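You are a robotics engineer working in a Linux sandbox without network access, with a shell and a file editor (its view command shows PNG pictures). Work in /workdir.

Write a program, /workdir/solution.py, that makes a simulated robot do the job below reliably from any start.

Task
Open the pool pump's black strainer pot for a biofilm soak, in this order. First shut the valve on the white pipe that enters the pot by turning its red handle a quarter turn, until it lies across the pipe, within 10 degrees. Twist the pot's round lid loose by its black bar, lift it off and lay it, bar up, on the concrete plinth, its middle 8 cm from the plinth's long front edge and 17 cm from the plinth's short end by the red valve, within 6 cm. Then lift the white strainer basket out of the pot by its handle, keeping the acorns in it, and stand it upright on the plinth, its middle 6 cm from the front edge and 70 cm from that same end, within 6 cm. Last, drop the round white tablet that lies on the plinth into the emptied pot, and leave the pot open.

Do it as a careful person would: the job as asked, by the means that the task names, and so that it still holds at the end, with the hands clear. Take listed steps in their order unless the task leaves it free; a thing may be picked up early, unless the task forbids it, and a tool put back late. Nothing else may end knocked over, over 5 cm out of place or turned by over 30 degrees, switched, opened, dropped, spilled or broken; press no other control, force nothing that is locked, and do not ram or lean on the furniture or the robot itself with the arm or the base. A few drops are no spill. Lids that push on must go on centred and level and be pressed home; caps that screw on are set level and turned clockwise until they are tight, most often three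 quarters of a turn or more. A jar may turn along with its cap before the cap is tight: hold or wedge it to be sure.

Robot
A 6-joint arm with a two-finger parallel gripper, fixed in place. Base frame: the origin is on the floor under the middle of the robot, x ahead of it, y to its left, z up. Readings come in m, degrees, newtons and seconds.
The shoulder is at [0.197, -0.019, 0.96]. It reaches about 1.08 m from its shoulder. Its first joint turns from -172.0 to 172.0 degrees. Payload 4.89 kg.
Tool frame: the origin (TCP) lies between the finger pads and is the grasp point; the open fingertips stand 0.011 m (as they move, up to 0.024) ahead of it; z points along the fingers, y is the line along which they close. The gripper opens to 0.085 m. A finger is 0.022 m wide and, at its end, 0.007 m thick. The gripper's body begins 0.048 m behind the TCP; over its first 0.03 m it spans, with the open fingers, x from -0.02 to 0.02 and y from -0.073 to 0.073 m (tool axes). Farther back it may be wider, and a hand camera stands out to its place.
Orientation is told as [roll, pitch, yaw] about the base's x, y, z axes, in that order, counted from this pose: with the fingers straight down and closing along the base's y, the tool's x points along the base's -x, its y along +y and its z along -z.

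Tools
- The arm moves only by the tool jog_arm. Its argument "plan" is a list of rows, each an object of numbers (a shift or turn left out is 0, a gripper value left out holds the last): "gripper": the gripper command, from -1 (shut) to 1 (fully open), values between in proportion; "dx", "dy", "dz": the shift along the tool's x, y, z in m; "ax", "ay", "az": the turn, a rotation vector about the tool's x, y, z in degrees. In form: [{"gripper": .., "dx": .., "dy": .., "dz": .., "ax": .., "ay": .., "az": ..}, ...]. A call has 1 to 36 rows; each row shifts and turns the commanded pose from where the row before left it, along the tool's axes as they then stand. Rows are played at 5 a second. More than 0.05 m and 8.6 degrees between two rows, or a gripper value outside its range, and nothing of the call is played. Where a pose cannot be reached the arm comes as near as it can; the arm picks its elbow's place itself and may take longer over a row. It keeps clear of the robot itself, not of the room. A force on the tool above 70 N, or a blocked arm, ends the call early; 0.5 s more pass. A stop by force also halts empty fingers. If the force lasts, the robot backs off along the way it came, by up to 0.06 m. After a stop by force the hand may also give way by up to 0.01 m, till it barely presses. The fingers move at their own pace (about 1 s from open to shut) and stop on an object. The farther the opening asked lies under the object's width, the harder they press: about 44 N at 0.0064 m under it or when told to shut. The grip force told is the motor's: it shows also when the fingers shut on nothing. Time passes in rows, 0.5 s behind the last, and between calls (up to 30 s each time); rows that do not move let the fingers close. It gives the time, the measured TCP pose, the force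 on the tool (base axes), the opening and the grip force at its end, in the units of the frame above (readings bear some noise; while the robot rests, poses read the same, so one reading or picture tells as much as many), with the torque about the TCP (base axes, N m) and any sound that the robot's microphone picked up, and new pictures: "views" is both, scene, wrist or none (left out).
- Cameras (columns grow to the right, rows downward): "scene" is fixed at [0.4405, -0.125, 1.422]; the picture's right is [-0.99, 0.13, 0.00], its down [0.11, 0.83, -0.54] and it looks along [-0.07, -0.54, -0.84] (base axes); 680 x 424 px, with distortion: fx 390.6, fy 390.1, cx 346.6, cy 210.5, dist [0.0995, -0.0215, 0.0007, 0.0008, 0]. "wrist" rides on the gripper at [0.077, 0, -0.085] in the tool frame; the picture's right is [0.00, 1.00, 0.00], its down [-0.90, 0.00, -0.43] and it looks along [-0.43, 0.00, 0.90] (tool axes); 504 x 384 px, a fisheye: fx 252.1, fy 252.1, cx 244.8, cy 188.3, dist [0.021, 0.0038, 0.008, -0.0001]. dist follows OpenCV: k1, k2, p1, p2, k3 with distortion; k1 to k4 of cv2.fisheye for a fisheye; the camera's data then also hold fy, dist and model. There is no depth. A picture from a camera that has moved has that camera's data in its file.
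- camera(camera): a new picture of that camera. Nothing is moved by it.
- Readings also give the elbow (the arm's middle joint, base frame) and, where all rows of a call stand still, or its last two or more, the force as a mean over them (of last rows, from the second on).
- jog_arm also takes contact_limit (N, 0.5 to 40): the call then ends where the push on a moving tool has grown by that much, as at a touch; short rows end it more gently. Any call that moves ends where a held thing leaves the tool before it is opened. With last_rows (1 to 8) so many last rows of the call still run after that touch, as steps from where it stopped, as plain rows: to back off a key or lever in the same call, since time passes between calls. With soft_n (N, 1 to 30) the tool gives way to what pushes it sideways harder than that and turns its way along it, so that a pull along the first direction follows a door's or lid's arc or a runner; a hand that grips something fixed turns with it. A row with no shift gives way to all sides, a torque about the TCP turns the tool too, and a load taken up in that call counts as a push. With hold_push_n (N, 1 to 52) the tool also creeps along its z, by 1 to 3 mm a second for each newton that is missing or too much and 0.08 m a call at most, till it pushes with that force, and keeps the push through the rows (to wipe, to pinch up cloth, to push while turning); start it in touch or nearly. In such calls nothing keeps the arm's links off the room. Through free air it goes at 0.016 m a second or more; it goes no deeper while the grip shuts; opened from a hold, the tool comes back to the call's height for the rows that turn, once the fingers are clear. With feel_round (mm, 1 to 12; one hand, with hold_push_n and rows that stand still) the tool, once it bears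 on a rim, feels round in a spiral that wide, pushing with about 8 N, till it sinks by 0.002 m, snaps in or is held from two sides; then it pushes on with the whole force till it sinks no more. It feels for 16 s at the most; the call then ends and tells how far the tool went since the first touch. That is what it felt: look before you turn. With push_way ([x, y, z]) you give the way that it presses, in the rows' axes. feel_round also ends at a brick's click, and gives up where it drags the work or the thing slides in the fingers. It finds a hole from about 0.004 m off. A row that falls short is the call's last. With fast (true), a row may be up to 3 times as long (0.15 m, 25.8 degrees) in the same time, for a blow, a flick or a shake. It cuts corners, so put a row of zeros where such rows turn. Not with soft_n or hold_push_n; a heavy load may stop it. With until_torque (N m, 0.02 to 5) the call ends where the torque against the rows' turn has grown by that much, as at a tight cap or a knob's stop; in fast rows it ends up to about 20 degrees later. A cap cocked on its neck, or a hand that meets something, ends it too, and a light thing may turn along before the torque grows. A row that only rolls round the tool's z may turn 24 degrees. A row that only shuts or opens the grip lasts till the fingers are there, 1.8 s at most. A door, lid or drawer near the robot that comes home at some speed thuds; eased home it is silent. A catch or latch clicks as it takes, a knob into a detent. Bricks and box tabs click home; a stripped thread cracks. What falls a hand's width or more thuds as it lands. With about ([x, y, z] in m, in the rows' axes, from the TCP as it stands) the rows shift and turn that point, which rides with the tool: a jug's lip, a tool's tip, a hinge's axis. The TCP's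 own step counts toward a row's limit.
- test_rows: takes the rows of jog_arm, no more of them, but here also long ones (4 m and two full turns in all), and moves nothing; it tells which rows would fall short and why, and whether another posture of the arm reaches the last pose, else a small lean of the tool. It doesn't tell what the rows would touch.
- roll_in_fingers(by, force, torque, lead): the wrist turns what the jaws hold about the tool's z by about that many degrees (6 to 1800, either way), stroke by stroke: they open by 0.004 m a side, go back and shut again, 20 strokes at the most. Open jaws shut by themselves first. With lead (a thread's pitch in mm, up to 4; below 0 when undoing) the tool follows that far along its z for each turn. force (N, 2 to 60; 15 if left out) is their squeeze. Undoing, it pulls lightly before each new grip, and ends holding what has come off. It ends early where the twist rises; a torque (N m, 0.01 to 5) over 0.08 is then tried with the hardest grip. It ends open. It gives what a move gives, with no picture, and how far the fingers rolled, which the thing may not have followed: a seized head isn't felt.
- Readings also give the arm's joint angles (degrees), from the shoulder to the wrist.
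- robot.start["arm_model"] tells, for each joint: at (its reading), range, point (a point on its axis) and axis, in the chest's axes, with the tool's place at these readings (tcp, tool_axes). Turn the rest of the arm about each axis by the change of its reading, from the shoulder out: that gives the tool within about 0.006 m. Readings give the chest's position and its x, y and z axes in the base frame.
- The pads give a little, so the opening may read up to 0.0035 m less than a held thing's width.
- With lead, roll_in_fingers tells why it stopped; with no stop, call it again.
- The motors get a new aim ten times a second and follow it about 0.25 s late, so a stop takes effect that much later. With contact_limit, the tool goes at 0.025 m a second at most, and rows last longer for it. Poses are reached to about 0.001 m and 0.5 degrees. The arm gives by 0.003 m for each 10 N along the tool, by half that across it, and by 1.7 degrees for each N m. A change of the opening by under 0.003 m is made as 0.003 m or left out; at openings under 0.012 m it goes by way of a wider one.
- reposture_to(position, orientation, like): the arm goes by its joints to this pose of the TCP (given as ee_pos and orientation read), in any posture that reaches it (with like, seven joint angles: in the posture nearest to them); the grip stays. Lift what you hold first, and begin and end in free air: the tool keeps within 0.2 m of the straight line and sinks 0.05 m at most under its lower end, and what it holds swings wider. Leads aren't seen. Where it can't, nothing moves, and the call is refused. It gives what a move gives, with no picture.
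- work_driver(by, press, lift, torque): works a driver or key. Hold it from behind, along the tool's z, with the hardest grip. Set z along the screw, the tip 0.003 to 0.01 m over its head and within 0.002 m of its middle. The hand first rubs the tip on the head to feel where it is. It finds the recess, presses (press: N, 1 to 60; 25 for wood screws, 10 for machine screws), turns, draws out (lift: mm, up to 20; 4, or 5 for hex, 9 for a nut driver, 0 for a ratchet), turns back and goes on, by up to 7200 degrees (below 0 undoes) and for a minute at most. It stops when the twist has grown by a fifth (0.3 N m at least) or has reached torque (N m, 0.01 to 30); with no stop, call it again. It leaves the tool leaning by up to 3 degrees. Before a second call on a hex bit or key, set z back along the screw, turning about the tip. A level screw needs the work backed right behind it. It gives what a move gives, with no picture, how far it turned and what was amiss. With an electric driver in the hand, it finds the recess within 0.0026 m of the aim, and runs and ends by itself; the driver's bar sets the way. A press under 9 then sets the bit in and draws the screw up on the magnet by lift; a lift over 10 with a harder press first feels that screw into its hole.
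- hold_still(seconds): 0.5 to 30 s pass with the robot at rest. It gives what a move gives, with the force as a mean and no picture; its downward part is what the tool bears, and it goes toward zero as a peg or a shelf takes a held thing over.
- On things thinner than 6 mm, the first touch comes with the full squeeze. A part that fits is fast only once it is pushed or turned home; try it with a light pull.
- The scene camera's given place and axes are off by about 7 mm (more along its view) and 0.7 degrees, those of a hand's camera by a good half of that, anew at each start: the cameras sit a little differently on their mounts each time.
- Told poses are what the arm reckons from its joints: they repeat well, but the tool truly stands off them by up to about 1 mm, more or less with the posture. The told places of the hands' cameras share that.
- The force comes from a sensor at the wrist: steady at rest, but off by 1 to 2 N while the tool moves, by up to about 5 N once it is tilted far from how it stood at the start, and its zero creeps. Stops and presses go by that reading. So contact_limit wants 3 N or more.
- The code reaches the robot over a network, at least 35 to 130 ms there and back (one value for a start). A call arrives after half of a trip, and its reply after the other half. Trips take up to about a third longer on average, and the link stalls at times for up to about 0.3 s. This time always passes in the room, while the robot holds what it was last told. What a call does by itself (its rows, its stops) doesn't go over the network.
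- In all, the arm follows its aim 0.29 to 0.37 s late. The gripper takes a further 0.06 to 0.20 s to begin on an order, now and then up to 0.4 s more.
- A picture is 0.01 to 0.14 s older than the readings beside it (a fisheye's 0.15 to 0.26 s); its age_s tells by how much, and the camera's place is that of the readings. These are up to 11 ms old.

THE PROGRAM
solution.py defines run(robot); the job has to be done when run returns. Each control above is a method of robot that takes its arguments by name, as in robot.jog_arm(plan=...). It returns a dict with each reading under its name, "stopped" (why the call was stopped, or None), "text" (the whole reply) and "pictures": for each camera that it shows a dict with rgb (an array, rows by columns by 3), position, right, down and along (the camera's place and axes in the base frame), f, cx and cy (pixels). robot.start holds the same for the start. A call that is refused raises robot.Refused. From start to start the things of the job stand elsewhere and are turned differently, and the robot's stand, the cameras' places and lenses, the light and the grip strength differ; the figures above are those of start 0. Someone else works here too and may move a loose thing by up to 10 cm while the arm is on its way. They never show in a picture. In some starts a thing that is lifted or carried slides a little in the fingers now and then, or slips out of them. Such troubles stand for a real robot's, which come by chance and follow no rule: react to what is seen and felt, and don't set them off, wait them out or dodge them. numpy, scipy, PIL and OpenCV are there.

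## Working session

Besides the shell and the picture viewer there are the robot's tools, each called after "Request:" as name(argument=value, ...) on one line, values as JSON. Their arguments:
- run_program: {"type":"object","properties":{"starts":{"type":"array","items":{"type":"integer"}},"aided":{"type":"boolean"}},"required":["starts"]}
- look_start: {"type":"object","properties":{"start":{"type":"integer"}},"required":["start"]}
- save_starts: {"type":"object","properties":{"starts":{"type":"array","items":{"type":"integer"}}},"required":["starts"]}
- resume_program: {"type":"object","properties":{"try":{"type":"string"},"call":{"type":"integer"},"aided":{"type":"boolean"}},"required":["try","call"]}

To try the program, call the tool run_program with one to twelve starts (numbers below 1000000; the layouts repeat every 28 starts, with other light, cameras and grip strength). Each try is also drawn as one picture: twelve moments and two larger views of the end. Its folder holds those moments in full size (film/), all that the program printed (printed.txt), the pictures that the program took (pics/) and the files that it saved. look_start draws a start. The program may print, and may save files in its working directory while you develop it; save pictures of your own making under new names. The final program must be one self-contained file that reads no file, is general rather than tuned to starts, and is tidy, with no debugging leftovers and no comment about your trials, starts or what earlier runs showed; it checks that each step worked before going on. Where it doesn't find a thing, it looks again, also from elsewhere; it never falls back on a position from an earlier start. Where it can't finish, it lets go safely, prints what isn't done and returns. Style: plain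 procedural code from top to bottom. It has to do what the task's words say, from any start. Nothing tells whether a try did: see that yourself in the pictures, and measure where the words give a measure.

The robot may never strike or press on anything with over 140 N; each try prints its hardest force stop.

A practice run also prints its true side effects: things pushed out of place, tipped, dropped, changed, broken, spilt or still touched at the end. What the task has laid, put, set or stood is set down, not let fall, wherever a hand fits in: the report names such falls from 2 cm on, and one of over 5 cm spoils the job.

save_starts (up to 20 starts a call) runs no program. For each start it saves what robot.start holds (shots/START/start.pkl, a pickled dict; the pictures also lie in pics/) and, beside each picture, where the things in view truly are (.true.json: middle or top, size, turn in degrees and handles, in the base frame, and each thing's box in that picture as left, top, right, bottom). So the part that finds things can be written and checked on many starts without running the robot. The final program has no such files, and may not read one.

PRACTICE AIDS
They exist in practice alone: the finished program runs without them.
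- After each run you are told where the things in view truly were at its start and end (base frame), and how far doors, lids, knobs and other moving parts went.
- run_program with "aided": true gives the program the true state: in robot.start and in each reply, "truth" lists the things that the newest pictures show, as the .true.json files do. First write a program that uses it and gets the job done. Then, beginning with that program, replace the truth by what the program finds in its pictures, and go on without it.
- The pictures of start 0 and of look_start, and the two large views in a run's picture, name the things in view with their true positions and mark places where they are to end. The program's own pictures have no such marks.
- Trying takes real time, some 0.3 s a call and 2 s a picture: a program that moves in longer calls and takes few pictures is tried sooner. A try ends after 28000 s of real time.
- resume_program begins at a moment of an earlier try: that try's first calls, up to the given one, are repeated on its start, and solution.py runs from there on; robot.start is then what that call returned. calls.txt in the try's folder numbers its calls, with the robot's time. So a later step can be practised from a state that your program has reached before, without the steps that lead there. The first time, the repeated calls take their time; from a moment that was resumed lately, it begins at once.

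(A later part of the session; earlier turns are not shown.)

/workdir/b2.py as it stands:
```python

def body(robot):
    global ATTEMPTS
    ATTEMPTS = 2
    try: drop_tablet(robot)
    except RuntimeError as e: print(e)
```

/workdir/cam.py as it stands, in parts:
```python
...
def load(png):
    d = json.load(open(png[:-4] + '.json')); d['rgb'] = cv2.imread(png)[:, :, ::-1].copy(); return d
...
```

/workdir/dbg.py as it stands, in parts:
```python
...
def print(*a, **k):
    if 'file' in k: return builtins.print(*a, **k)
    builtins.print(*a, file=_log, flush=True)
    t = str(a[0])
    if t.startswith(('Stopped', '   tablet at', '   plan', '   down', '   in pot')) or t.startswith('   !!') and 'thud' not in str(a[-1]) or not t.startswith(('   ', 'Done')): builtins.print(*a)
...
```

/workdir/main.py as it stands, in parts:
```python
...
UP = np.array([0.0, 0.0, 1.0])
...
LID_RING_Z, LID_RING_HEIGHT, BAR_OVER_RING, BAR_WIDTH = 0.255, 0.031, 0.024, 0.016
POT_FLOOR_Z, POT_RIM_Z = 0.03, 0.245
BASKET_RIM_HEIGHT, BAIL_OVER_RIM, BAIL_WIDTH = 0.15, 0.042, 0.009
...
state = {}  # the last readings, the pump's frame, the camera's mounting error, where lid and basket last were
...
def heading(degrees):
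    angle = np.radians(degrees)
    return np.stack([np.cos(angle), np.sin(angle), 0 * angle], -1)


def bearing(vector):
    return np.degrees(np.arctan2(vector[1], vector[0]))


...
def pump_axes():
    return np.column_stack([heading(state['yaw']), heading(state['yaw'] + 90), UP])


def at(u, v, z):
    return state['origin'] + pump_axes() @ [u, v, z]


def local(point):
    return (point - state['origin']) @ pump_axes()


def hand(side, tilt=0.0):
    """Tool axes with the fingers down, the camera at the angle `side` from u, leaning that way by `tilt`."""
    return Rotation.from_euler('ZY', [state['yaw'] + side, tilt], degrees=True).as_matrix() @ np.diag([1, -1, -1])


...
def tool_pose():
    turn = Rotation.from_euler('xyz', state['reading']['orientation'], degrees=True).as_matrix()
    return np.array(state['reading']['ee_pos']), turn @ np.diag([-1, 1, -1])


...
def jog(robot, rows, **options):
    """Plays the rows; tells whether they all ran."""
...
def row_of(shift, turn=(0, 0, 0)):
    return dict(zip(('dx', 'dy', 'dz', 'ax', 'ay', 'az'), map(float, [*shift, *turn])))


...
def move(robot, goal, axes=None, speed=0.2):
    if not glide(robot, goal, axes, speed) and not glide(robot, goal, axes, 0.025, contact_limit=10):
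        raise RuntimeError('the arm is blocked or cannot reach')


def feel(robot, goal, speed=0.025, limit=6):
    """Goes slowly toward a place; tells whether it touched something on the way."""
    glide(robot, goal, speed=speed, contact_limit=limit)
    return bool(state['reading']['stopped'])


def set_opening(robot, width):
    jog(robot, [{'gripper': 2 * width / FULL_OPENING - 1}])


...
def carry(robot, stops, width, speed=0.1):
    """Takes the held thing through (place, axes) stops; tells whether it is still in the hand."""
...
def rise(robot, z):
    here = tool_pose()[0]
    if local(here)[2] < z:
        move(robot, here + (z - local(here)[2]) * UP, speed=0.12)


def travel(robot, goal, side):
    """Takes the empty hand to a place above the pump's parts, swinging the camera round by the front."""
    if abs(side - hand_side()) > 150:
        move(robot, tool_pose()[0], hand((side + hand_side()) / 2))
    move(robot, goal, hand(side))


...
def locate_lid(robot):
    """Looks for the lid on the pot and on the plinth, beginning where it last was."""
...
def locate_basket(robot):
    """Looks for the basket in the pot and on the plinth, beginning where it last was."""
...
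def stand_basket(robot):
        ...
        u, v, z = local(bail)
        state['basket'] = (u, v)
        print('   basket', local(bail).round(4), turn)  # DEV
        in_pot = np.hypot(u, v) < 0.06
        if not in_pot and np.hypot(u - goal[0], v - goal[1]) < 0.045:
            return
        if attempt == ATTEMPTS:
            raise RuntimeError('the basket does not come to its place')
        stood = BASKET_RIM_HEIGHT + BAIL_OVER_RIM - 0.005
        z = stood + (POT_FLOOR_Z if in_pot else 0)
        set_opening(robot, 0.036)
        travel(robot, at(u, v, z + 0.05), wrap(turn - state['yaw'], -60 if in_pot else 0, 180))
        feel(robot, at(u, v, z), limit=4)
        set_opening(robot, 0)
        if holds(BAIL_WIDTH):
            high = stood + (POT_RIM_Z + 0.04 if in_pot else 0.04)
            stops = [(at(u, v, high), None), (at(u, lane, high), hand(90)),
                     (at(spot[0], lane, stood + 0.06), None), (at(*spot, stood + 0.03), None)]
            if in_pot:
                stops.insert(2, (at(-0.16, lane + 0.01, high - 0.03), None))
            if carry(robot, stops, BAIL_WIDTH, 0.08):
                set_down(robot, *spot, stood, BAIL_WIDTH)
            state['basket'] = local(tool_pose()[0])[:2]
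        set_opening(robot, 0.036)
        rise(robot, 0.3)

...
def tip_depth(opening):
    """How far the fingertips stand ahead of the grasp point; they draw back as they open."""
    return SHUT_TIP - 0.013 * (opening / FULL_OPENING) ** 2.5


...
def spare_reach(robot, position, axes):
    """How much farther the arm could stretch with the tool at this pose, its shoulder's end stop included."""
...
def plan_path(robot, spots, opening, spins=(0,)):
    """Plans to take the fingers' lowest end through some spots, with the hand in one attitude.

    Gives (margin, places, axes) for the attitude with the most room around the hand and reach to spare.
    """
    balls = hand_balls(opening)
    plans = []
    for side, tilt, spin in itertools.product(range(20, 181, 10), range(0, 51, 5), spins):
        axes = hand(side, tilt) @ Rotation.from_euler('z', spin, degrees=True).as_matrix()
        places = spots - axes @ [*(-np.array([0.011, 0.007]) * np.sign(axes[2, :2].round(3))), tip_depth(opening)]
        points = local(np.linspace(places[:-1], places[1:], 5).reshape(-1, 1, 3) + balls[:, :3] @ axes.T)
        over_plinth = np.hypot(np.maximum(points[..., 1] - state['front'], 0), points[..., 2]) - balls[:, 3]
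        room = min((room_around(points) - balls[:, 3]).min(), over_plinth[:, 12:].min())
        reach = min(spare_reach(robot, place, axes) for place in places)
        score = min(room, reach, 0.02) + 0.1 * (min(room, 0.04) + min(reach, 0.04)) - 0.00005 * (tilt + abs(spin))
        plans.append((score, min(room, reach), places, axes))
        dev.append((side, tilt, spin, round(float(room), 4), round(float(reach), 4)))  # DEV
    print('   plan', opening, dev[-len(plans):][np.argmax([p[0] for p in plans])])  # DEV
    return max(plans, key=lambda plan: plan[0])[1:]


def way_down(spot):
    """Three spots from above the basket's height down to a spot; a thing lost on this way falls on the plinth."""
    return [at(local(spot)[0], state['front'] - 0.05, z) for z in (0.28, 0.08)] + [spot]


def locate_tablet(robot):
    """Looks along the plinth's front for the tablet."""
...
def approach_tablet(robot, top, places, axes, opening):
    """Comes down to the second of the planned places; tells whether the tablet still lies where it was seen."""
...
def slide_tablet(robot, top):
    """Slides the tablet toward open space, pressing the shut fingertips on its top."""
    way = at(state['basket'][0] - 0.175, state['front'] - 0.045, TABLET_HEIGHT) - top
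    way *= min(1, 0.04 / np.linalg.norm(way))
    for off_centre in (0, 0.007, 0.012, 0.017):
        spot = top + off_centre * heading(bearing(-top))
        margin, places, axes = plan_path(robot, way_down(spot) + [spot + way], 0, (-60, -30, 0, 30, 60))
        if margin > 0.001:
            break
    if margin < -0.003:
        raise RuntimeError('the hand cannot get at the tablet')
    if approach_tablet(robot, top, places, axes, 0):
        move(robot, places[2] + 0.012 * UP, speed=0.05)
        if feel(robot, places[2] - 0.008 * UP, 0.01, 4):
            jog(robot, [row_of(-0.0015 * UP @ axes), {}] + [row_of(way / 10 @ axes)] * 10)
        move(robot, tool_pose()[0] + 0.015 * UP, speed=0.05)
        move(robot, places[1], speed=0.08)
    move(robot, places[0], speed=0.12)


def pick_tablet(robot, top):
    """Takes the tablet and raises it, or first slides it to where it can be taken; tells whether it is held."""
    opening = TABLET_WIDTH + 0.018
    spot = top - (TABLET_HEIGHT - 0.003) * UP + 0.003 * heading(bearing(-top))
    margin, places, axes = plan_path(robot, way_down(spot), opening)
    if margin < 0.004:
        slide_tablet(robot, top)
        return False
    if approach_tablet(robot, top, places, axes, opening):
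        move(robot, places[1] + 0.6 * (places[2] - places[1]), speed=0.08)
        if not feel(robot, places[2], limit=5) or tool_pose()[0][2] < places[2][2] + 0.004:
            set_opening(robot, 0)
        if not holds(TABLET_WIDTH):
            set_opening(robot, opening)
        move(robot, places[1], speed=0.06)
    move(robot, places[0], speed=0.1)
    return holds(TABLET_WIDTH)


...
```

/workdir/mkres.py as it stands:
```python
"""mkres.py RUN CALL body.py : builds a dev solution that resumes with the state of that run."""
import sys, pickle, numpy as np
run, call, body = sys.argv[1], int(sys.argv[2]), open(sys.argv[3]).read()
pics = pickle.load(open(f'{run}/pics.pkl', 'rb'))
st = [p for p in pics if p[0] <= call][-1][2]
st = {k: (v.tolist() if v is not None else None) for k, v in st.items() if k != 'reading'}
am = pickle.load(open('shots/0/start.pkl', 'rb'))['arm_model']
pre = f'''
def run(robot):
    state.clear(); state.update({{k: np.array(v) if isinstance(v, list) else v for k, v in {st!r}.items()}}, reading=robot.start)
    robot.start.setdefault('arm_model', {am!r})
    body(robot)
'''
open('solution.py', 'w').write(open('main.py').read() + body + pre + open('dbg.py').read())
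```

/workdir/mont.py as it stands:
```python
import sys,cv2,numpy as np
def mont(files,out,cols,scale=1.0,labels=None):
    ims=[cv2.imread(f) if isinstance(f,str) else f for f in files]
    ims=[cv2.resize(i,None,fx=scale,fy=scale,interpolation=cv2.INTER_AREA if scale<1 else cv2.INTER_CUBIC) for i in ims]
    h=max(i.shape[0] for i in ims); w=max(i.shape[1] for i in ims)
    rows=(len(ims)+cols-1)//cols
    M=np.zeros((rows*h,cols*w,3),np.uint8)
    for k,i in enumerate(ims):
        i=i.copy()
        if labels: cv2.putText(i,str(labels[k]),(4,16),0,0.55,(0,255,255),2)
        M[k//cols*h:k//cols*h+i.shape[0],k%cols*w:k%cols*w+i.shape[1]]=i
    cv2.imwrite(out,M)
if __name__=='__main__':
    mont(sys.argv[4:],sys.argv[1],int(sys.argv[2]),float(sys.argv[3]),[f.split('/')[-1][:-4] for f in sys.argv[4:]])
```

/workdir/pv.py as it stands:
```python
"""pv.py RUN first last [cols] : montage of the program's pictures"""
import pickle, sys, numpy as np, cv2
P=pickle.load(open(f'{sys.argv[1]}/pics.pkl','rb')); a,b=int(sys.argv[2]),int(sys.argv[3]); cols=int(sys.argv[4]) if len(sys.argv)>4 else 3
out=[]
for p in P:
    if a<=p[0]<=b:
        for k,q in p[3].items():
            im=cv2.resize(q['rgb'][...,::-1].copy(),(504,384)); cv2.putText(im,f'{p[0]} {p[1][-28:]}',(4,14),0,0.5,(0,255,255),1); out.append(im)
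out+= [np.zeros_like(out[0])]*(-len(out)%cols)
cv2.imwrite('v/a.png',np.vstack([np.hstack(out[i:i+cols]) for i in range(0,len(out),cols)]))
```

Request:
run_program(starts=[13,14,15,16,17,19,0,2,3,11,38,40], aided=true)

```text
start 13: the program ran to its end; ended at 179 s after 91 calls; force stops 0; side effects: none; picture: runs/015_start13/film.png
truly, at the start (base frame, m): suction valve middle [0.61, -0.549, 0.648], turned to 0.0 degrees (shut -90.0, open 0.0); strainer lid middle [0.453, -0.707, 0.673], turned 45.0 degrees; pump plinth middle [0.146, -1.136, 0.21], turned 45.0 degrees; strainer basket middle [0.453, -0.707, 0.549], turned 45.0 degrees; pump plinth top [0.131, -0.838, 0.42], turned 45.0 degrees; pool tablet middle [0.082, -0.933, 0.43], turned -73.0 degrees
truly, at the end (base frame, m): suction valve middle [0.611, -0.568, 0.648], turned to -88.2 degrees (shut -90.0, open 0.0); strainer lid middle [0.53, -0.444, 0.446], turned 135.0 degrees; pump plinth middle [0.146, -1.136, 0.21], turned 45.0 degrees; strainer basket middle [0.164, -0.77, 0.519], turned 135.0 degrees; pump plinth top [0.131, -0.838, 0.42], turned 45.0 degrees; pool tablet middle [0.018, -1.001, 0.43], turned -73.0 degrees; feeder cap middle [-0.057, -1.075, 0.707], turned 45.0 degrees; feed valve middle [-0.107, -1.024, 0.526], turned to 0.0 degrees (shut 0.0, open 90.0); acorn middle [0.158, -0.805, 0.432], turned -85.0 degrees; acorn middle [0.188, -0.799, 0.432], turned -25.0 degrees; acorn middle [0.177, -0.735, 0.432], turned 95.0 degrees
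truly, parts that move: suction valve turns from -90 (shut) to 0 (open) degrees: 0 at the start, -88.2 to 0 on the way, -88.2 at the end; feed valve turns from 0 (shut) to 90 (open) degrees: 0 at the start, 0 to 0 on the way, 0 at the end
   down True [-0.0008 -0.0008  0.0007]
   down True [0.0003 0.     0.0037]
   tablet at [-0.4236  0.0996  0.02  ]
   plan 0.068 (80, 40, 0, 0.0097, 0.0104)
   tablet at [-0.5158  0.0963  0.02  ]
   plan 0.068 (50, 40, 0, 0.0061, -0.0378)
   plan 0 (50, 40, 0, 0.0001, -0.0243)
   plan 0 (50, 40, 0, 0.005, -0.0182)
   plan 0 (50, 40, 0, 0.0086, -0.0139)
   plan 0 (50, 40, 0, 0.0121, -0.0095)
Stopped, as the hand cannot get at the tablet. Not done: dropping the tablet in, the last check

start 14: the program ran to its end; ended at 199 s after 101 calls; force stops 0; side effects: none; picture: runs/015_start14/film.png
truly, at the start (base frame, m): suction valve middle [0.61, -0.549, 0.648], turned to 0.0 degrees (shut -90.0, open 0.0); strainer lid middle [0.452, -0.707, 0.673], turned 45.0 degrees; pump plinth middle [0.146, -1.136, 0.21], turned 45.0 degrees; strainer basket middle [0.452, -0.707, 0.549], turned 45.0 degrees; pump plinth top [0.131, -0.838, 0.42], turned 45.0 degrees; pool tablet middle [0.036, -0.923, 0.43], turned 22.0 degrees
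truly, at the end (base frame, m): suction valve middle [0.611, -0.568, 0.648], turned to -87.8 degrees (shut -90.0, open 0.0); strainer lid middle [0.528, -0.444, 0.446], turned 135.0 degrees; pump plinth middle [0.146, -1.136, 0.21], turned 45.0 degrees; strainer basket middle [0.165, -0.773, 0.519], turned 135.0 degrees; pump plinth top [0.131, -0.838, 0.42], turned 45.0 degrees; pool tablet middle [0.454, -0.711, 0.46], turned 68.0 degrees
truly, parts that move: suction valve turns from -90 (shut) to 0 (open) degrees: 0 at the start, -87.8 to 0 on the way, -87.8 at the end; feed valve turns from 0 (shut) to 90 (open) degrees: 0 at the start, 0 to 0 on the way, 0 at the end
   down True [ 0.0005 -0.0008  0.0003]
   down True [ 0.0003 -0.0003 -0.0005]
   tablet at [-0.4492  0.1416  0.02  ]
   plan 0.068 (60, 30, 0, 0.0308, 0.0246)
   in pot 0.002108 3.658255 4.676404

start 15: the program ran to its end; ended at 210 s after 101 calls; force stops 0; side effects: none; picture: runs/015_start15/film.png
truly, at the start (base frame, m): suction valve middle [0.681, -0.549, 0.648], turned to 0.0 degrees (shut -90.0, open 0.0); strainer lid middle [0.523, -0.707, 0.673], turned 45.0 degrees; pump plinth middle [0.217, -1.136, 0.21], turned 45.0 degrees; strainer basket middle [0.523, -0.707, 0.549], turned 45.0 degrees; pump plinth top [0.202, -0.838, 0.42], turned 45.0 degrees; pool tablet middle [0.09, -0.902, 0.43], turned 129.0 degrees
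truly, at the end (base frame, m): suction valve middle [0.681, -0.568, 0.648], turned to -88.2 degrees (shut -90.0, open 0.0); strainer lid middle [0.604, -0.446, 0.446], turned 135.0 degrees; pump plinth middle [0.217, -1.136, 0.21], turned 45.0 degrees; strainer basket middle [0.235, -0.77, 0.519], turned 134.0 degrees
truly, parts that move: suction valve turns from -90 (shut) to 0 (open) degrees: 0 at the start, -88.2 to 0 on the way, -88.2 at the end; feed valve turns from 0 (shut) to 90 (open) degrees: 0 at the start, 0 to 0 on the way, 0 at the end
   down True [ 0.0005 -0.0008  0.0065]
   down True [0.0001 0.0005 0.0057]
   tablet at [-0.446   0.1658  0.02  ]
   plan 0.068 (70, 30, 0, 0.0329, 0.0411)
   in pot 0.001896 3.7008069 4.6617246

start 16: the program ran to its end; ended at 214 s after 112 calls; force stops 0; side effects: none; picture: runs/015_start16/film.png
truly, at the start (base frame, m): suction valve middle [0.61, -0.479, 0.648], turned to 0.0 degrees (shut -90.0, open 0.0); strainer lid middle [0.452, -0.636, 0.673], turned 45.0 degrees; pump plinth middle [0.146, -1.065, 0.21], turned 45.0 degrees; strainer basket middle [0.452, -0.637, 0.549], turned 45.0 degrees; pump plinth top [0.131, -0.767, 0.42], turned 45.0 degrees; pool tablet middle [0.073, -0.836, 0.43], turned 151.0 degrees
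truly, at the end (base frame, m): suction valve middle [0.611, -0.497, 0.648], turned to -88.5 degrees (shut -90.0, open 0.0); strainer lid middle [0.528, -0.374, 0.446], turned 134.0 degrees; pump plinth middle [0.146, -1.065, 0.21], turned 45.0 degrees; strainer basket middle [0.161, -0.7, 0.519], turned 135.0 degrees; pump plinth top [0.131, -0.767, 0.42], turned 45.0 degrees; pool tablet middle [0.434, -0.622, 0.46], turned 164.0 degrees
truly, parts that move: suction valve turns from -90 (shut) to 0 (open) degrees: 0 at the start, -88.5 to 0 on the way, -88.5 at the end; feed valve turns from 0 (shut) to 90 (open) degrees: 0 at the start, 0 to 0 on the way, 0 at the end
   down True [ 0.0001 -0.0002  0.0007]
   down True [ 0.     -0.0003 -0.0008]
   tablet at [-0.4103  0.126   0.02  ]
   plan 0.068 (120, 25, 0, 0.024, 0.0549)
   tablet at [-0.4654  0.1089  0.02  ]
   plan 0.068 (90, 30, 0, 0.023, 0.0407)
   in pot 0.0018759999999999998 3.5095873 4.4014387

start 17: the program ran to its end; ended at 196 s after 102 calls; force stops 0; side effects: none; picture: runs/015_start17/film.png
truly, at the start (base frame, m): suction valve middle [0.646, -0.514, 0.648], turned to 0.0 degrees (shut -90.0, open 0.0); strainer lid middle [0.488, -0.672, 0.673], turned 45.0 degrees; pump plinth middle [0.181, -1.101, 0.21], turned 45.0 degrees; strainer basket middle [0.488, -0.672, 0.549], turned 45.0 degrees; pump plinth top [0.166, -0.803, 0.42], turned 45.0 degrees; pool tablet middle [0.06, -0.876, 0.43], turned 141.0 degrees
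truly, at the end (base frame, m): suction valve middle [0.646, -0.533, 0.648], turned to -89.3 degrees (shut -90.0, open 0.0); strainer lid middle [0.563, -0.409, 0.446], turned 135.0 degrees; pump plinth middle [0.181, -1.101, 0.21], turned 45.0 degrees; strainer basket middle [0.197, -0.735, 0.519], turned 135.0 degrees; pump plinth top [0.166, -0.803, 0.42], turned 45.0 degrees; pool tablet middle [0.457, -0.641, 0.46], turned 154.0 degrees
truly, parts that move: suction valve turns from -90 (shut) to 0 (open) degrees: 0 at the start, -89.3 to 0 on the way, -89.3 at the end; feed valve turns from 0 (shut) to 90 (open) degrees: 0 at the start, 0 to 0 on the way, 0 at the end
   down True [ 0.0001 -0.0004  0.0008]
   down True [-0.0003 -0.0002 -0.0002]
   tablet at [-0.4482  0.1571  0.02  ]
   plan 0.068 (80, 20, 0, 0.0365, 0.0467)
   in pot 0.001736 3.4312594 4.216748

start 19: the program ran to its end; ended at 195 s after 101 calls; force stops 0; side effects: none; picture: runs/015_start19/film.png
truly, at the start (base frame, m): suction valve middle [0.61, -0.549, 0.648], turned to 0.0 degrees (shut -90.0, open 0.0); strainer lid middle [0.453, -0.707, 0.673], turned 45.0 degrees; pump plinth middle [0.146, -1.136, 0.21], turned 45.0 degrees; strainer basket middle [0.453, -0.707, 0.549], turned 45.0 degrees; pump plinth top [0.131, -0.838, 0.42], turned 45.0 degrees; pool tablet middle [0.067, -0.889, 0.43], turned -92.0 degrees
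truly, at the end (base frame, m): suction valve middle [0.611, -0.568, 0.648], turned to -88.0 degrees (shut -90.0, open 0.0); strainer lid middle [0.526, -0.439, 0.446], turned 135.0 degrees; pump plinth middle [0.146, -1.136, 0.21], turned 45.0 degrees; strainer basket middle [0.163, -0.77, 0.519], turned 135.0 degrees; pump plinth top [0.131, -0.838, 0.42], turned 45.0 degrees; pool tablet middle [0.406, -0.721, 0.46], turned 115.0 degrees
truly, parts that move: suction valve turns from -90 (shut) to 0 (open) degrees: 0 at the start, -88 to 0 on the way, -88 at the end; feed valve turns from 0 (shut) to 90 (open) degrees: 0 at the start, 0 to 0 on the way, 0 at the end
   down True [0.0001 0.0003 0.0003]
   down True [-0.0009 -0.0005  0.0217]
   tablet at [-0.4015  0.1449  0.02  ]
   plan 0.068 (110, 35, 0, 0.0227, 0.021)
   in pot 0.0017319999999999998 3.3623772 4.113128

start 0: the program ran to its end; ended at 176 s after 89 calls; force stops 0; side effects: none; picture: runs/015_start0/film.png
truly, at the start (base frame, m): suction valve middle [0.575, -0.585, 0.648], turned to 0.0 degrees (shut -90.0, open 0.0); strainer lid middle [0.417, -0.743, 0.673], turned 45.0 degrees; pump plinth middle [0.11, -1.171, 0.21], turned 45.0 degrees; strainer basket middle [0.417, -0.743, 0.549], turned 45.0 degrees; pump plinth top [0.095, -0.873, 0.42], turned 45.0 degrees; pool tablet middle [-0.004, -0.955, 0.43], turned -59.0 degrees
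truly, at the end (base frame, m): suction valve middle [0.575, -0.603, 0.648], turned to -88.0 degrees (shut -90.0, open 0.0); strainer lid middle [0.498, -0.477, 0.446], turned 135.0 degrees; pump plinth middle [0.11, -1.171, 0.21], turned 45.0 degrees; strainer basket middle [0.133, -0.803, 0.519], turned 134.0 degrees; pump plinth top [0.095, -0.873, 0.42], turned 45.0 degrees; pool tablet middle [-0.042, -1.022, 0.43], turned -67.0 degrees; feeder cap middle [-0.092, -1.11, 0.707], turned 45.0 degrees; feed valve middle [-0.143, -1.06, 0.526], turned to 0.0 degrees (shut 0.0, open 90.0); acorn middle [0.127, -0.838, 0.432], turned -86.0 degrees; acorn middle [0.156, -0.832, 0.432], turned -26.0 degrees
truly, parts that move: suction valve turns from -90 (shut) to 0 (open) degrees: 0 at the start, -88 to 0 on the way, -88 at the end; feed valve turns from 0 (shut) to 90 (open) degrees: 0 at the start, 0 to 0 on the way, 0 at the end
   down True [-0.0003 -0.0009  0.005 ]
   down True [ 0.0005 -0.0005 -0.0001]
   tablet at [-0.448   0.1464  0.02  ]
   plan 0.068 (50, 35, 0, 0.0122, 0.0018)
   plan 0 (60, 40, -60, 0.0227, 0.0156)
   tablet at [-0.5214  0.1261  0.02  ]
   plan 0.068 (40, 40, 0, 0.0188, -0.0569)
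   plan 0 (50, 40, 0, 0.0293, -0.0441)
   plan 0 (50, 40, 0, 0.0332, -0.0379)
   plan 0 (50, 40, 0, 0.0327, -0.0335)
   plan 0 (50, 40, 0, 0.0323, -0.0291)
Stopped, as the hand cannot get at the tablet. Not done: dropping the tablet in, the last check

start 2: the program ran to its end; ended at 201 s after 101 calls; force stops 0; side effects: none; picture: runs/015_start2/film.png
truly, at the start (base frame, m): suction valve middle [0.54, -0.549, 0.648], turned to 0.0 degrees (shut -90.0, open 0.0); strainer lid middle [0.382, -0.707, 0.673], turned 45.0 degrees; pump plinth middle [0.075, -1.136, 0.21], turned 45.0 degrees; strainer basket middle [0.382, -0.707, 0.549], turned 45.0 degrees; pump plinth top [0.06, -0.838, 0.42], turned 45.0 degrees; pool tablet middle [-0.038, -0.921, 0.43], turned 76.0 degrees
truly, at the end (base frame, m): suction valve middle [0.54, -0.568, 0.648], turned to -87.5 degrees (shut -90.0, open 0.0); strainer lid middle [0.456, -0.439, 0.446], turned 135.0 degrees; pump plinth middle [0.075, -1.136, 0.21], turned 45.0 degrees; strainer basket middle [0.095, -0.77, 0.519], turned 135.0 degrees; pump plinth top [0.06, -0.838, 0.42], turned 45.0 degrees; pool tablet middle [0.365, -0.701, 0.46], turned 87.0 degrees
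truly, parts that move: suction valve turns from -90 (shut) to 0 (open) degrees: 0 at the start, -87.5 to 0 on the way, -87.5 at the end; feed valve turns from 0 (shut) to 90 (open) degrees: 0 at the start, 0 to 0 on the way, 0 at the end
   down True [-0.0005  0.0007  0.0009]
   down True [-0.0003 -0.0006  0.0002]
   tablet at [-0.4484  0.1469  0.02  ]
   plan 0.068 (60, 30, 0, 0.0332, 0.0226)
   in pot 0.0019679999999999997 3.5343027 4.4971967

start 3: the program ran to its end; ended at 211 s after 110 calls; force stops 0; side effects: none; picture: runs/015_start3/film.png
truly, at the start (base frame, m): suction valve middle [0.646, -0.514, 0.648], turned to 0.0 degrees (shut -90.0, open 0.0); strainer lid middle [0.488, -0.672, 0.673], turned 45.0 degrees; pump plinth middle [0.181, -1.101, 0.21], turned 45.0 degrees; strainer basket middle [0.488, -0.672, 0.549], turned 45.0 degrees; pump plinth top [0.166, -0.803, 0.42], turned 45.0 degrees; pool tablet middle [0.097, -0.845, 0.43], turned -161.0 degrees
truly, at the end (base frame, m): suction valve middle [0.646, -0.532, 0.648], turned to -87.9 degrees (shut -90.0, open 0.0); strainer lid middle [0.569, -0.408, 0.446], turned 135.0 degrees; pump plinth middle [0.181, -1.101, 0.21], turned 45.0 degrees; strainer basket middle [0.201, -0.732, 0.519], turned 135.0 degrees; pump plinth top [0.166, -0.803, 0.42], turned 45.0 degrees
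truly, parts that move: suction valve turns from -90 (shut) to 0 (open) degrees: 0 at the start, -87.9 to 0 on the way, -87.9 at the end; feed valve turns from 0 (shut) to 90 (open) degrees: 0 at the start, 0 to 0 on the way, 0 at the end
   down True [-0.0001  0.0009  0.0036]
   !! 64 stand_basket>carry>glide stopped in row 5: the held thing left the tool; the commanded pose is now the measured one []
   down True [ 0.     -0.0004  0.0035]
   tablet at [-0.4004  0.1517  0.02  ]
   plan 0.068 (120, 25, 0, 0.0265, 0.0479)
   in pot 0.000944 3.7196965 4.773018

start 11: the program ran to its end; ended at 206 s after 110 calls; force stops 0; side effects: none; picture: runs/015_start11/film.png
truly, at the start (base frame, m): suction valve middle [0.61, -0.549, 0.648], turned to 0.0 degrees (shut -90.0, open 0.0); strainer lid middle [0.452, -0.707, 0.673], turned 45.0 degrees; pump plinth middle [0.146, -1.136, 0.21], turned 45.0 degrees; strainer basket middle [0.452, -0.707, 0.549], turned 45.0 degrees; pump plinth top [0.131, -0.838, 0.42], turned 45.0 degrees; pool tablet middle [0.088, -0.927, 0.43], turned -90.0 degrees
truly, at the end (base frame, m): suction valve middle [0.611, -0.568, 0.648], turned to -88.2 degrees (shut -90.0, open 0.0); strainer lid middle [0.533, -0.438, 0.446], turned 135.0 degrees; pump plinth middle [0.146, -1.136, 0.21], turned 45.0 degrees; strainer basket middle [0.169, -0.765, 0.519], turned 135.0 degrees; pool tablet middle [0.5, -0.702, 0.475], turned -19.0 degrees; strainer pot top [0.452, -0.707, 0.45], turned 45.0 degrees
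truly, parts that move: suction valve turns from -90 (shut) to 0 (open) degrees: 0 at the start, -88.2 to 0 on the way, -88.2 at the end; feed valve turns from 0 (shut) to 90 (open) degrees: 0 at the start, 0 to 0 on the way, 0 at the end
   down True [-0.     -0.0007 -0.0004]
   !! 65 stand_basket>carry>glide stopped in row 6: the held thing left the tool; the commanded pose is now the measured one []
   down True [ 0.0008 -0.0001  0.0153]
   tablet at [-0.4109  0.103   0.02  ]
   plan 0.068 (80, 40, 0, 0.0131, 0.0185)
   in pot 0.001016 3.6965299 4.7129936

start 38: the program ran to its end; ended at 201 s after 102 calls; force stops 0; side effects: none; picture: runs/015_start38/film.png
truly, at the start (base frame, m): suction valve middle [0.61, -0.549, 0.648], turned to 0.0 degrees (shut -90.0, open 0.0); strainer lid middle [0.452, -0.707, 0.673], turned 45.0 degrees; pump plinth middle [0.146, -1.136, 0.21], turned 45.0 degrees; strainer basket middle [0.452, -0.707, 0.549], turned 45.0 degrees; pump plinth top [0.131, -0.838, 0.42], turned 45.0 degrees; pool tablet middle [0.095, -0.919, 0.43], turned -177.0 degrees
truly, at the end (base frame, m): suction valve middle [0.611, -0.568, 0.648], turned to -89.0 degrees (shut -90.0, open 0.0); strainer lid middle [0.528, -0.439, 0.446], turned 135.0 degrees; pump plinth middle [0.146, -1.136, 0.21], turned 45.0 degrees; strainer basket middle [0.165, -0.768, 0.519], turned 135.0 degrees; pump plinth top [0.131, -0.838, 0.42], turned 45.0 degrees; pool tablet middle [0.432, -0.687, 0.46], turned -170.0 degrees
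truly, parts that move: suction valve turns from -90 (shut) to 0 (open) degrees: 0 at the start, -89 to 0 on the way, -89 at the end; feed valve turns from 0 (shut) to 90 (open) degrees: 0 at the start, 0 to 0 on the way, 0 at the end
   down True [-0.0005 -0.0005  0.0003]
   down True [ 0.0003 -0.      0.0081]
   tablet at [-0.4009  0.1037  0.02  ]
   plan 0.068 (90, 30, 0, 0.0098, 0.0172)
   in pot 0.001976 3.6950126 4.5914593

start 40: the program ran to its end; ended at 228 s after 113 calls; force stops 0; side effects: none; picture: runs/015_start40/film.png
truly, at the start (base frame, m): suction valve middle [0.54, -0.549, 0.648], turned to 0.0 degrees (shut -90.0, open 0.0); strainer lid middle [0.382, -0.707, 0.673], turned 45.0 degrees; pump plinth middle [0.075, -1.136, 0.21], turned 45.0 degrees; strainer basket middle [0.382, -0.707, 0.549], turned 45.0 degrees; pump plinth top [0.06, -0.838, 0.42], turned 45.0 degrees; pool tablet middle [0.021, -0.928, 0.43], turned 13.0 degrees
truly, at the end (base frame, m): suction valve middle [0.54, -0.568, 0.648], turned to -87.5 degrees (shut -90.0, open 0.0); strainer lid middle [0.461, -0.442, 0.446], turned 135.0 degrees; pump plinth middle [0.075, -1.136, 0.21], turned 45.0 degrees; strainer basket middle [0.095, -0.769, 0.519], turned 135.0 degrees; pool tablet middle [0.366, -0.69, 0.46], turned -47.0 degrees
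truly, parts that move: suction valve turns from -90 (shut) to 0 (open) degrees: 0 at the start, -87.5 to 0 on the way, -87.5 at the end; feed valve turns from 0 (shut) to 90 (open) degrees: 0 at the start, 0 to 0 on the way, 0 at the end
   down True [-0.0006 -0.0006  0.0005]
   down True [ 0.     -0.0006 -0.0007]
   tablet at [-0.4113  0.099   0.02  ]
   plan 0.068 (80, 40, 0, 0.0089, 0.0132)
   tablet at [-0.3697  0.1468  0.02  ]
   plan 0.068 (130, 30, 0, 0.0057, 0.0059)
   in pot 0.002008 3.579031 4.499041
```

```bash
cd /workdir && grep -n "locate_tablet>look" runs/015_start17/calls_log.txt | cut -c1-100; grep -n "locate_tablet>look" runs/015_start0/calls_log.txt | cut -c1-100;  cat > b4.py <<'EOF'

def rub(robot, z, way):
    p = local(tool_pose()[0])
    f0 = np.array(robot.hold_still(seconds=1)['force'])
    print('touch', feel(robot, at(p[0], p[1], z - 0.01), 0.01, 3), local(tool_pose()[0])[2] - z)
    axes = tool_pose()[1]
    jog(robot, [row_of(-0.001 * UP @ axes), {}, {}])
    for k in range(3):
        print('F', ((np.array(state['reading']['force']) - f0) @ pump_axes()).round(1))
        jog(robot, [row_of(way / 15 @ axes)] * 5 + [{}, {}], views='both')
    print('F', ((np.array(state['reading']['force']) - f0) @ pump_axes()).round(1))

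def body(robot):
    top = locate_tablet(robot); tu, tv, _ = local(top); print('tablet', tu, tv)
    bail, turn = locate_basket(robot); u, v, z = local(bail)
    set_opening(robot, 0.036); travel(robot, at(u, v, 0.24), 90); feel(robot, at(u, v, 0.185)); set_opening(robot, 0)
    carry(robot, [(at(u, v + 0.01, 0.235), None), (at(tu + 0.01, tv + 0.01, 0.235), None), (at(tu + 0.01, tv + 0.01, 0.215), None)], BAIL_WIDTH)
    rub(robot, 0.205, pump_axes() @ [0.03, 0, 0])
    carry(robot, [(tool_pose()[0] + 0.03 * UP, None), (at(u, v, 0.235), None)], BAIL_WIDTH)
    feel(robot, at(u, v, 0.17), 0.015); set_opening(robot, 0.036); rise(robot, 0.3)
    top = locate_tablet(robot); tu, tv, _ = local(top); print('tablet', tu, tv)
    ring, bar = locate_lid(robot); u, v, z = local(ring)
    set_opening(robot, 0.045); move(robot, at(u, v, 0.1)); feel(robot, at(u, v, 0.057)); set_opening(robot, 0)
    carry(robot, [(at(u, 0.17, 0.1), None), (at(u, 0.2, 0.33), None), (at(tu, tv + 0.09, 0.33), None), (at(tu, tv + 0.09, 0.09), None)], BAR_WIDTH, 0.15)
    rub(robot, 0.073, pump_axes() @ [0, 0.015, 0])
    carry(robot, [(at(tu, tv + 0.09, 0.2), None)], BAR_WIDTH, 0.15)
    jog(robot, [{}], views='both')
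EOF
python3 mkres.py runs/015_start17 77 b4.py
```

```text
116:77 143.6 drop_tablet>locate_tablet>look 1 [-0.3798  0.1904  0.3097] [-0.1, 0.1, -45.2] F [0.0, 0
115:76 145.7 drop_tablet>locate_tablet>look 1 [-0.38    0.1899  0.3097] [-0.1, 0.0, -45.1] F [0.5, -
134:87 166.5 drop_tablet>locate_tablet>look 1 [-0.3802  0.1899  0.3101] [0.2, 0.3, -45.5] F [0.5, -0
```

Request:
resume_program(try="runs/015_start17", call=77, aided=true)

```text
start 17: the program ran to its end; ended at 225 s after 42 calls; force stops 0; side effects: strainer/cap is still touched; picture: runs/016_start17/film.png
truly, at the start (base frame, m): suction valve middle [0.646, -0.514, 0.648], turned to 0.0 degrees (shut -90.0, open 0.0); strainer lid middle [0.488, -0.672, 0.673], turned 45.0 degrees; pump plinth middle [0.181, -1.101, 0.21], turned 45.0 degrees; strainer basket middle [0.488, -0.672, 0.549], turned 45.0 degrees; pump plinth top [0.166, -0.803, 0.42], turned 45.0 degrees; pool tablet middle [0.06, -0.876, 0.43], turned 141.0 degrees
truly, at the end (base frame, m): suction valve middle [0.646, -0.533, 0.648], turned to -89.3 degrees (shut -90.0, open 0.0); strainer lid middle [-0.005, -0.813, 0.588], turned 135.0 degrees; pump plinth middle [0.181, -1.101, 0.21], turned 45.0 degrees; strainer basket middle [0.19, -0.739, 0.519], turned 135.0 degrees; pump plinth top [0.166, -0.803, 0.42], turned 45.0 degrees; pool tablet middle [0.057, -0.876, 0.43], turned 138.0 degrees; feed valve middle [-0.072, -0.989, 0.526], turned to 0.0 degrees (shut 0.0, open 90.0); feeder cap middle [-0.021, -1.039, 0.707], turned 45.0 degrees; acorn middle [0.157, -0.752, 0.432], turned -145.0 degrees; acorn middle [0.184, -0.774, 0.432], turned -85.0 degrees; acorn middle [0.203, -0.704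, 0.432], turned 95.0 degrees
truly, parts that move: suction valve turns from -90 (shut) to 0 (open) degrees: 0 at the start, -89.3 to 0 on the way, -89.3 at the end; feed valve turns from 0 (shut) to 90 (open) degrees: 0 at the start, 0 to 0 on the way, 0 at the end
tablet -0.4481176280916993 0.15695637834752568
touch True -0.0002999999999999947
F [-0.5 -0.2  3.9]
F [-1.1 -0.7  0.7]
F [-0.8 -0.2  1. ]
F [-0.8 -1.2  0.4]
tablet -0.4481871702624634 0.157132124422651
touch True 0.004100000000000006
F [0.4 0.1 0.8]
F [ 0.6 -1.1  2.5]
F [0.6 0.  1.8]
F [0.1 0.  1.4]
```

```bash
cd /workdir && cat > t6.py <<'EOF'
import main as M, pickle, numpy as np, types, json
from scipy.spatial.transform import Rotation
d=pickle.load(open('shots/0/start.pkl','rb')); R=types.SimpleNamespace(start=d)
M.state.update(origin=np.zeros(3),yaw=45.)
def best(r, corner, z=0.44, spins=(0,)):
    b=(-1,)
    for side in range(20,90,5):
        for tilt in range(25,50,3):
          for spin in spins:
            ax=M.hand(side,tilt)@Rotation.from_euler('z',spin,degrees=True).as_matrix()
            b=max(b,(M.spare_reach(R,np.array([0.06,-r,z])-ax@corner,ax),side,tilt,spin))
    return b
def limit(corner,**k):
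    r=0.97
    for _ in range(3):
        b=best(r,np.array(corner),**k); r+=b[0]/0.85
    return round(r,4),b[1:]
print('shut spin0',limit([0.011,0,0.024]))
print('shut spin90',limit([0,0.007,0.024],spins=(-90,)),limit([0,0.007,0.024],spins=(90,)))
print('far finger',limit([0,-0.0135,0.0235],spins=(-90,)),limit([0,0.0135,0.0235],spins=(-90,)))
print('grasp',limit([0.011,0,0.0165],z=0.423))
rng=np.random.default_rng(0); out=[]
for s in range(20):
    T={}
    for c in ('scene','wrist'):
        for t in json.load(open(f'shots/{s}/pics/000_{c}.true.json'))['things']:
            if 'centre' in t: T[t['name']]=np.array(t['centre'])
    M.state.update(origin=np.r_[T['strainer lid'][:2],0.42]); t0=M.local(T['pool tablet']); n=0
    while n<400:
        p=t0+rng.uniform(0.05,0.1)*M.heading(rng.uniform(0,360))
        if p[1]>0.175 or (p[1]<0.095 and p[0]>-0.49) or np.hypot(p[0]+0.245,p[1]-0.158)<0.095 or np.hypot(p[0]+0.62,p[1]-0.1)<0.085: continue
        n+=1; q=M.at(*p); out.append((np.hypot(q[0]-0.06,q[1]),p[0],p[1]))
out=np.array(out)
for r in np.arange(0.96,1.06,0.01): print(round(r,3),(out[:,0]>r).mean().round(3), ((out[:,0]>r)&(out[:,2]>0.09)).mean().round(3),((out[:,0]>r)&(out[:,2]>0.12)).mean().round(3))
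EOF
python3 t6.py
```

```text
shut spin0 (np.float64(0.9741), (50, 40, 0))
shut spin90 (np.float64(0.9755), (50, 40, -90)) (np.float64(0.9813), (50, 37, 90))
far finger (np.float64(0.9834), (50, 34, -90)) (np.float64(0.9726), (50, 40, -90))
grasp (np.float64(0.9545), (50, 37, 0))
0.96 0.247 0.213 0.105
0.97 0.192 0.162 0.075
0.98 0.14 0.11 0.049
0.99 0.104 0.075 0.033
1.0 0.07 0.045 0.021
1.01 0.046 0.028 0.013
1.02 0.022 0.014 0.006
1.03 0.01 0.006 0.002
1.04 0.003 0.002 0.0
1.05 0.001 0.0 0.0
1.06 0.0 0.0 0.0
```

```bash
cd /workdir && python3 - <<'EOF'
s = open('main.py').read()
def rep(a, b):
    global s
    assert s.count(a) == 1, (s.count(a), a)
    s = s.replace(a, b)
rep('''    """Plans to take the fingers' lowest end through some spots, with the hand in one attitude.

    Gives''', '''    """Plans to take the fingers' lowest edge through some spots, with the hand in one attitude.

    Of open fingers rolled one above the other, the upper one counts.
    Gives''')
rep("""    plans = []
    for side""", """    edge = np.array([-0.011, opening / 2 if opening else -0.007])
    plans = []
    for side""")
rep("[*(-np.array([0.011, 0.007]) * np.sign(axes[2, :2].round(3))), tip_depth(opening)]", "[*edge * np.sign(axes[2, :2].round(3)), tip_depth(opening)]")
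rep('''pressing the shut fingertips on its top."""''', '''pressing a fingertip on its top.

    Pressing near its front, and with the upper of two open fingers, reaches a little farther.
    """''')
rep("""    for off_centre in (0, 0.007, 0.012, 0.017):
        spot = top + off_centre * heading(bearing(-top))
        margin, places, axes = plan_path(robot, way_down(spot) + [spot + way], 0, (-60, -30, 0, 30, 60))
""", """    for off_centre, opening in ((0, 0), (0.007, 0), (0.013, 0), (0.013, 0.02), (0.017, 0.02), (0.021, 0.02)):
        spot = top + off_centre * heading(bearing(-top))
        spins = (-90, 90) if opening else (-60, -30, 0, 30, 60)
        margin, places, axes = plan_path(robot, way_down(spot) + [spot + way], opening, spins)
""")
rep("if approach_tablet(robot, top, places, axes, 0):", "if approach_tablet(robot, top, places, axes, opening):")
rep("BAIL_OVER_RIM - 0.005\n", "BAIL_OVER_RIM - 0.011\n")
rep("(POT_RIM_Z + 0.04 if in_pot else 0.04)", "(POT_RIM_Z + 0.045 if in_pot else 0.05)")
rep("(at(spot[0], lane, stood + 0.06), None), (at(*spot, stood + 0.03), None)]", "(at(spot[0], lane, stood + 0.07), None), (at(*spot, stood + 0.04), None)]")
open('main.py','w').write(s)
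EOF
grep -n "locate_tablet>look" runs/015_start13/calls_log.txt | cut -c1-100; python3 mkres.py runs/015_start13 89 b2.py
```

```text
116:77 146.0 drop_tablet>locate_tablet>look 1 [-0.3801  0.1912  0.3101] [0.1, 0.0, -45.3] F [-0.1, 0
135:89 169.8 drop_tablet>locate_tablet>look 1 [-0.3793  0.1896  0.3096] [-0.1, 0.0, -45.4] F [0.0, -
```

Request:
resume_program(try="runs/015_start13", call=89, aided=true)

```text
start 13: the program ran to its end; ended at 312 s after 66 calls; force stops 0; side effects: none; picture: runs/017_start13/film.png
truly, at the start (base frame, m): suction valve middle [0.61, -0.549, 0.648], turned to 0.0 degrees (shut -90.0, open 0.0); strainer lid middle [0.453, -0.707, 0.673], turned 45.0 degrees; pump plinth middle [0.146, -1.136, 0.21], turned 45.0 degrees; strainer basket middle [0.453, -0.707, 0.549], turned 45.0 degrees; pump plinth top [0.131, -0.838, 0.42], turned 45.0 degrees; pool tablet middle [0.082, -0.933, 0.43], turned -73.0 degrees
truly, at the end (base frame, m): suction valve middle [0.611, -0.568, 0.648], turned to -88.2 degrees (shut -90.0, open 0.0); strainer lid middle [0.53, -0.444, 0.446], turned 135.0 degrees; pump plinth middle [0.146, -1.136, 0.21], turned 45.0 degrees; strainer basket middle [0.164, -0.77, 0.519], turned 135.0 degrees; pump plinth top [0.131, -0.838, 0.42], turned 45.0 degrees; pool tablet middle [0.458, -0.728, 0.46], turned -58.0 degrees; strainer pot top [0.453, -0.707, 0.45], turned 45.0 degrees; acorn middle [0.201, -0.764, 0.432], turned 35.0 degrees; acorn middle [0.188, -0.799, 0.432], turned -25.0 degrees
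truly, parts that move: suction valve turns from -90 (shut) to 0 (open) degrees: 0 at the start, -88.2 to 0 on the way, -88.2 at the end; feed valve turns from 0 (shut) to 90 (open) degrees: 0 at the start, 0 to 0 on the way, 0 at the end
   tablet at [-0.5156  0.096   0.02  ]
   plan 0.068 (50, 40, 0, 0.0059, -0.0378)
   plan 0 (50, 40, 0, -0.0002, -0.0243)
   plan 0 (50, 40, 0, 0.0048, -0.0182)
   plan 0 (50, 40, 0, 0.009, -0.013)
   plan 0.02 (50, 35, -90, 0.018, -0.0063)
   plan 0.02 (50, 35, -90, 0.0176, -0.0028)
   plan 0.02 (50, 35, -90, 0.0173, 0.0007)
   tablet at [-0.5152  0.0959  0.02  ]
   plan 0.068 (50, 40, 0, 0.0058, -0.0377)
   plan 0 (50, 40, 0, -0.0003, -0.0241)
   plan 0 (50, 40, 0, 0.0046, -0.0181)
   plan 0 (50, 40, 0, 0.0089, -0.0129)
   plan 0.02 (50, 35, -90, 0.0177, -0.0061)
   plan 0.02 (50, 35, -90, 0.0174, -0.0026)
   plan 0.02 (50, 35, -90, 0.0171, 0.0008)
   tablet at [-0.5083  0.1034  0.02  ]
   plan 0.068 (50, 40, 0, 0.0126, -0.029)
   plan 0 (50, 40, 0, 0.0071, -0.0153)
   plan 0 (50, 40, 0, 0.012, -0.0092)
   plan 0 (50, 40, 0, 0.0159, -0.0041)
   plan 0.02 (50, 35, -90, 0.0162, 0.0028)
   tablet at [-0.4779  0.1205  0.02  ]
   plan 0.068 (50, 35, 0, 0.018, -0.0007)
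   plan 0 (60, 40, 0, 0.0261, 0.0121)
   tablet at [-0.4436  0.1421  0.02  ]
   plan 0.068 (70, 30, 0, 0.0332, 0.0265)
   in pot 0.002048 3.5296297 4.559359
```

```bash
cd /workdir && grep -v "^   " runs/017_start13/calls_log.txt | sed -n '3,24p' | cut -c1-230; python3 pv.py runs/017_start13 0 32 3; python3 mont.py v/b.png 3 0.6 runs/017_start13/film/0[0-5]*
```

```text
3 176.5 ck_tablet>slide_tablet>approach_tablet>set_opening 1 [-0.3808  0.1905  0.3098] [-0.1, 0.0, -45.4] F [0.5, 0.0, 0.9] T [0.0, 0.06, -0.02] gap 0.0196 0.1 el 53.8 -54.4  
4 179.0 ick_tablet>slide_tablet>approach_tablet>move>glide 9 [-0.4874  0.1643  0.2933] [-34.6, 0.1, 4.8] F [1.3, -1.3, 1.7] T [0.3, 0.09, -0.08] gap 0.0196 0.0 el 58.8 -106.7  
5 181.5 ick_tablet>slide_tablet>approach_tablet>move>glide 9 [-0.4864  0.1635  0.0943] [-34.7, 0.0, 4.7] F [1.5, -1.3, 2.0] T [0.32, 0.12, -0.06] gap 0.0196 0.1 el 40.6 -106.6  
6 182.5 blet>pick_tablet>slide_tablet>approach_tablet>look 1 [-0.4864  0.1635  0.0944] [-34.7, 0.0, 4.7] F [1.6, -1.4, 1.9] T [0.32, 0.13, -0.08] gap 0.0196 0.1 el 40.7 -106.6  
7 184.6 drop_tablet>pick_tablet>slide_tablet>move>glide 7 [-0.487   0.1285  0.0456] [-34.7, 0.0, 4.7] F [1.1, -1.6, 2.1] T [0.36, 0.08, -0.04] gap 0.0196 0.0 el 16.6 -104.8  
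8 187.2 drop_tablet>pick_tablet>slide_tablet>feel>glide 10 [-0.4876  0.128   0.0325] [-34.9, 0.0, 4.7] F [1.9, -1.3, 5.7] T [0.31, 0.12, -0.08] gap 0.02 0.9 el 8.5 -104.8  
9 188.3 drop_tablet>pick_tablet>slide_tablet>move>glide 2 [-0.4866  0.129   0.0456] [-34.7, 0.0, 4.7] F [1.6, -1.5, 1.9] T [0.32, 0.13, -0.1] gap 0.0196 0.1 el 17.4 -104.8  
10 189.8 drop_tablet>pick_tablet>slide_tablet>move>glide 4 [-0.4862  0.1643  0.0931] [-34.7, 0.0, 4.7] F [1.4, -1.2, 2.0] T [0.31, 0.1, -0.08] gap 0.0196 0.1 el 40.8 -106.7  
11 192.4 drop_tablet>pick_tablet>slide_tablet>move>glide 9 [-0.4876  0.1652  0.2937] [-34.7, 0.0, 4.7] F [1.7, -1.1, 1.7] T [0.26, 0.14, -0.1] gap 0.0196 0.0 el 58.9 -106.7  
12 194.9 locate_tablet>over_pump>travel>move>glide 9 [-0.3797  0.1902  0.3101] [0.0, 0.0, -45.0] F [0.4, -0.8, 0.1] T [0.13, 0.05, -0.01] gap 0.0196 0.1 el 54.0 -54.9  
13 195.8 body>drop_tablet>locate_tablet>look 1 [-0.3799  0.1901  0.3101] [0.1, 0.0, -44.9] F [0.3, -0.8, 0.2] T [0.12, 0.03, -0.01] gap 0.0196 0.1 el 53.9 -55.0  
14 200.1 ck_tablet>slide_tablet>approach_tablet>set_opening 1 [-0.3799  0.1901  0.3102] [0.1, 0.0, -44.9] F [0.3, -0.7, 0.3] T [0.12, 0.04, -0.01] gap 0.0196 0.0 el 53.9 -55.0  
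15 202.6 ick_tablet>slide_tablet>approach_tablet>move>glide 9 [-0.4872  0.1653  0.2943] [-35.1, 0.1, 4.6] F [1.8, -1.3, 2.0] T [0.31, 0.15, -0.09] gap 0.0196 0.1 el 59.3 -106.6  
16 205.1 ick_tablet>slide_tablet>approach_tablet>move>glide 9 [-0.4868  0.1645  0.0928] [-35.1, 0.1, 4.5] F [1.1, -1.5, 1.7] T [0.31, 0.08, -0.03] gap 0.0196 0.0 el 40.7 -106.5  
17 206.1 blet>pick_tablet>slide_tablet>approach_tablet>look 1 [-0.4867  0.1645  0.0927] [-35.1, 0.1, 4.5] F [1.1, -2.0, 2.0] T [0.39, 0.07, -0.04] gap 0.0196 0.0 el 40.7 -106.5  
18 208.0 drop_tablet>pick_tablet>slide_tablet>move>glide 6 [-0.4869  0.1271  0.0455] [-35.1, 0.1, 4.5] F [1.2, -1.4, 2.3] T [0.37, 0.08, -0.05] gap 0.0196 0.0 el 16.3 -104.5  
19 210.7 drop_tablet>pick_tablet>slide_tablet>feel>glide 10 [-0.4864  0.1279  0.0324] [-35.5, 0.1, 4.5] F [1.2, -2.6, 3.3] T [0.31, 0.04, -0.04] gap 0.02 0.7 el 10.4 -104.5  stopped in row 10: the force on the tool changed by as m
20 213.9 body>drop_tablet>pick_tablet>slide_tablet 12 [-0.4525  0.1494  0.0301] [-35.5, 0.1, 4.5] F [1.3, -2.2, 1.6] T [0.39, 0.07, -0.06] gap 0.0196 0.1 el 35.0 -104.5  
21 215.0 drop_tablet>pick_tablet>slide_tablet>move>glide 2 [-0.4526  0.1491  0.0453] [-35.4, 0.1, 4.5] F [1.8, -0.9, 1.4] T [0.22, 0.15, -0.11] gap 0.0196 0.1 el 38.2 -104.5  
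22 216.6 drop_tablet>pick_tablet>slide_tablet>move>glide 4 [-0.4871  0.1647  0.0941] [-35.4, 0.1, 4.6] F [1.8, -1.5, 1.3] T [0.3, 0.14, -0.12] gap 0.0196 0.2 el 40.9 -106.5  
23 219.1 drop_tablet>pick_tablet>slide_tablet>move>glide 9 [-0.4863  0.1645  0.2937] [-35.4, 0.1, 4.5] F [1.0, -1.6, 1.8] T [0.33, 0.06, -0.04] gap 0.0196 0.0 el 59.5 -106.4  
24 221.6 locate_tablet>over_pump>travel>move>glide 9 [-0.3799  0.19    0.3106] [-0.1, 0.2, -45.3] F [0.2, -1.0, 0.4] T [0.15, 0.01, -0.01] gap 0.0196 0.1 el 53.8 -54.5  
```

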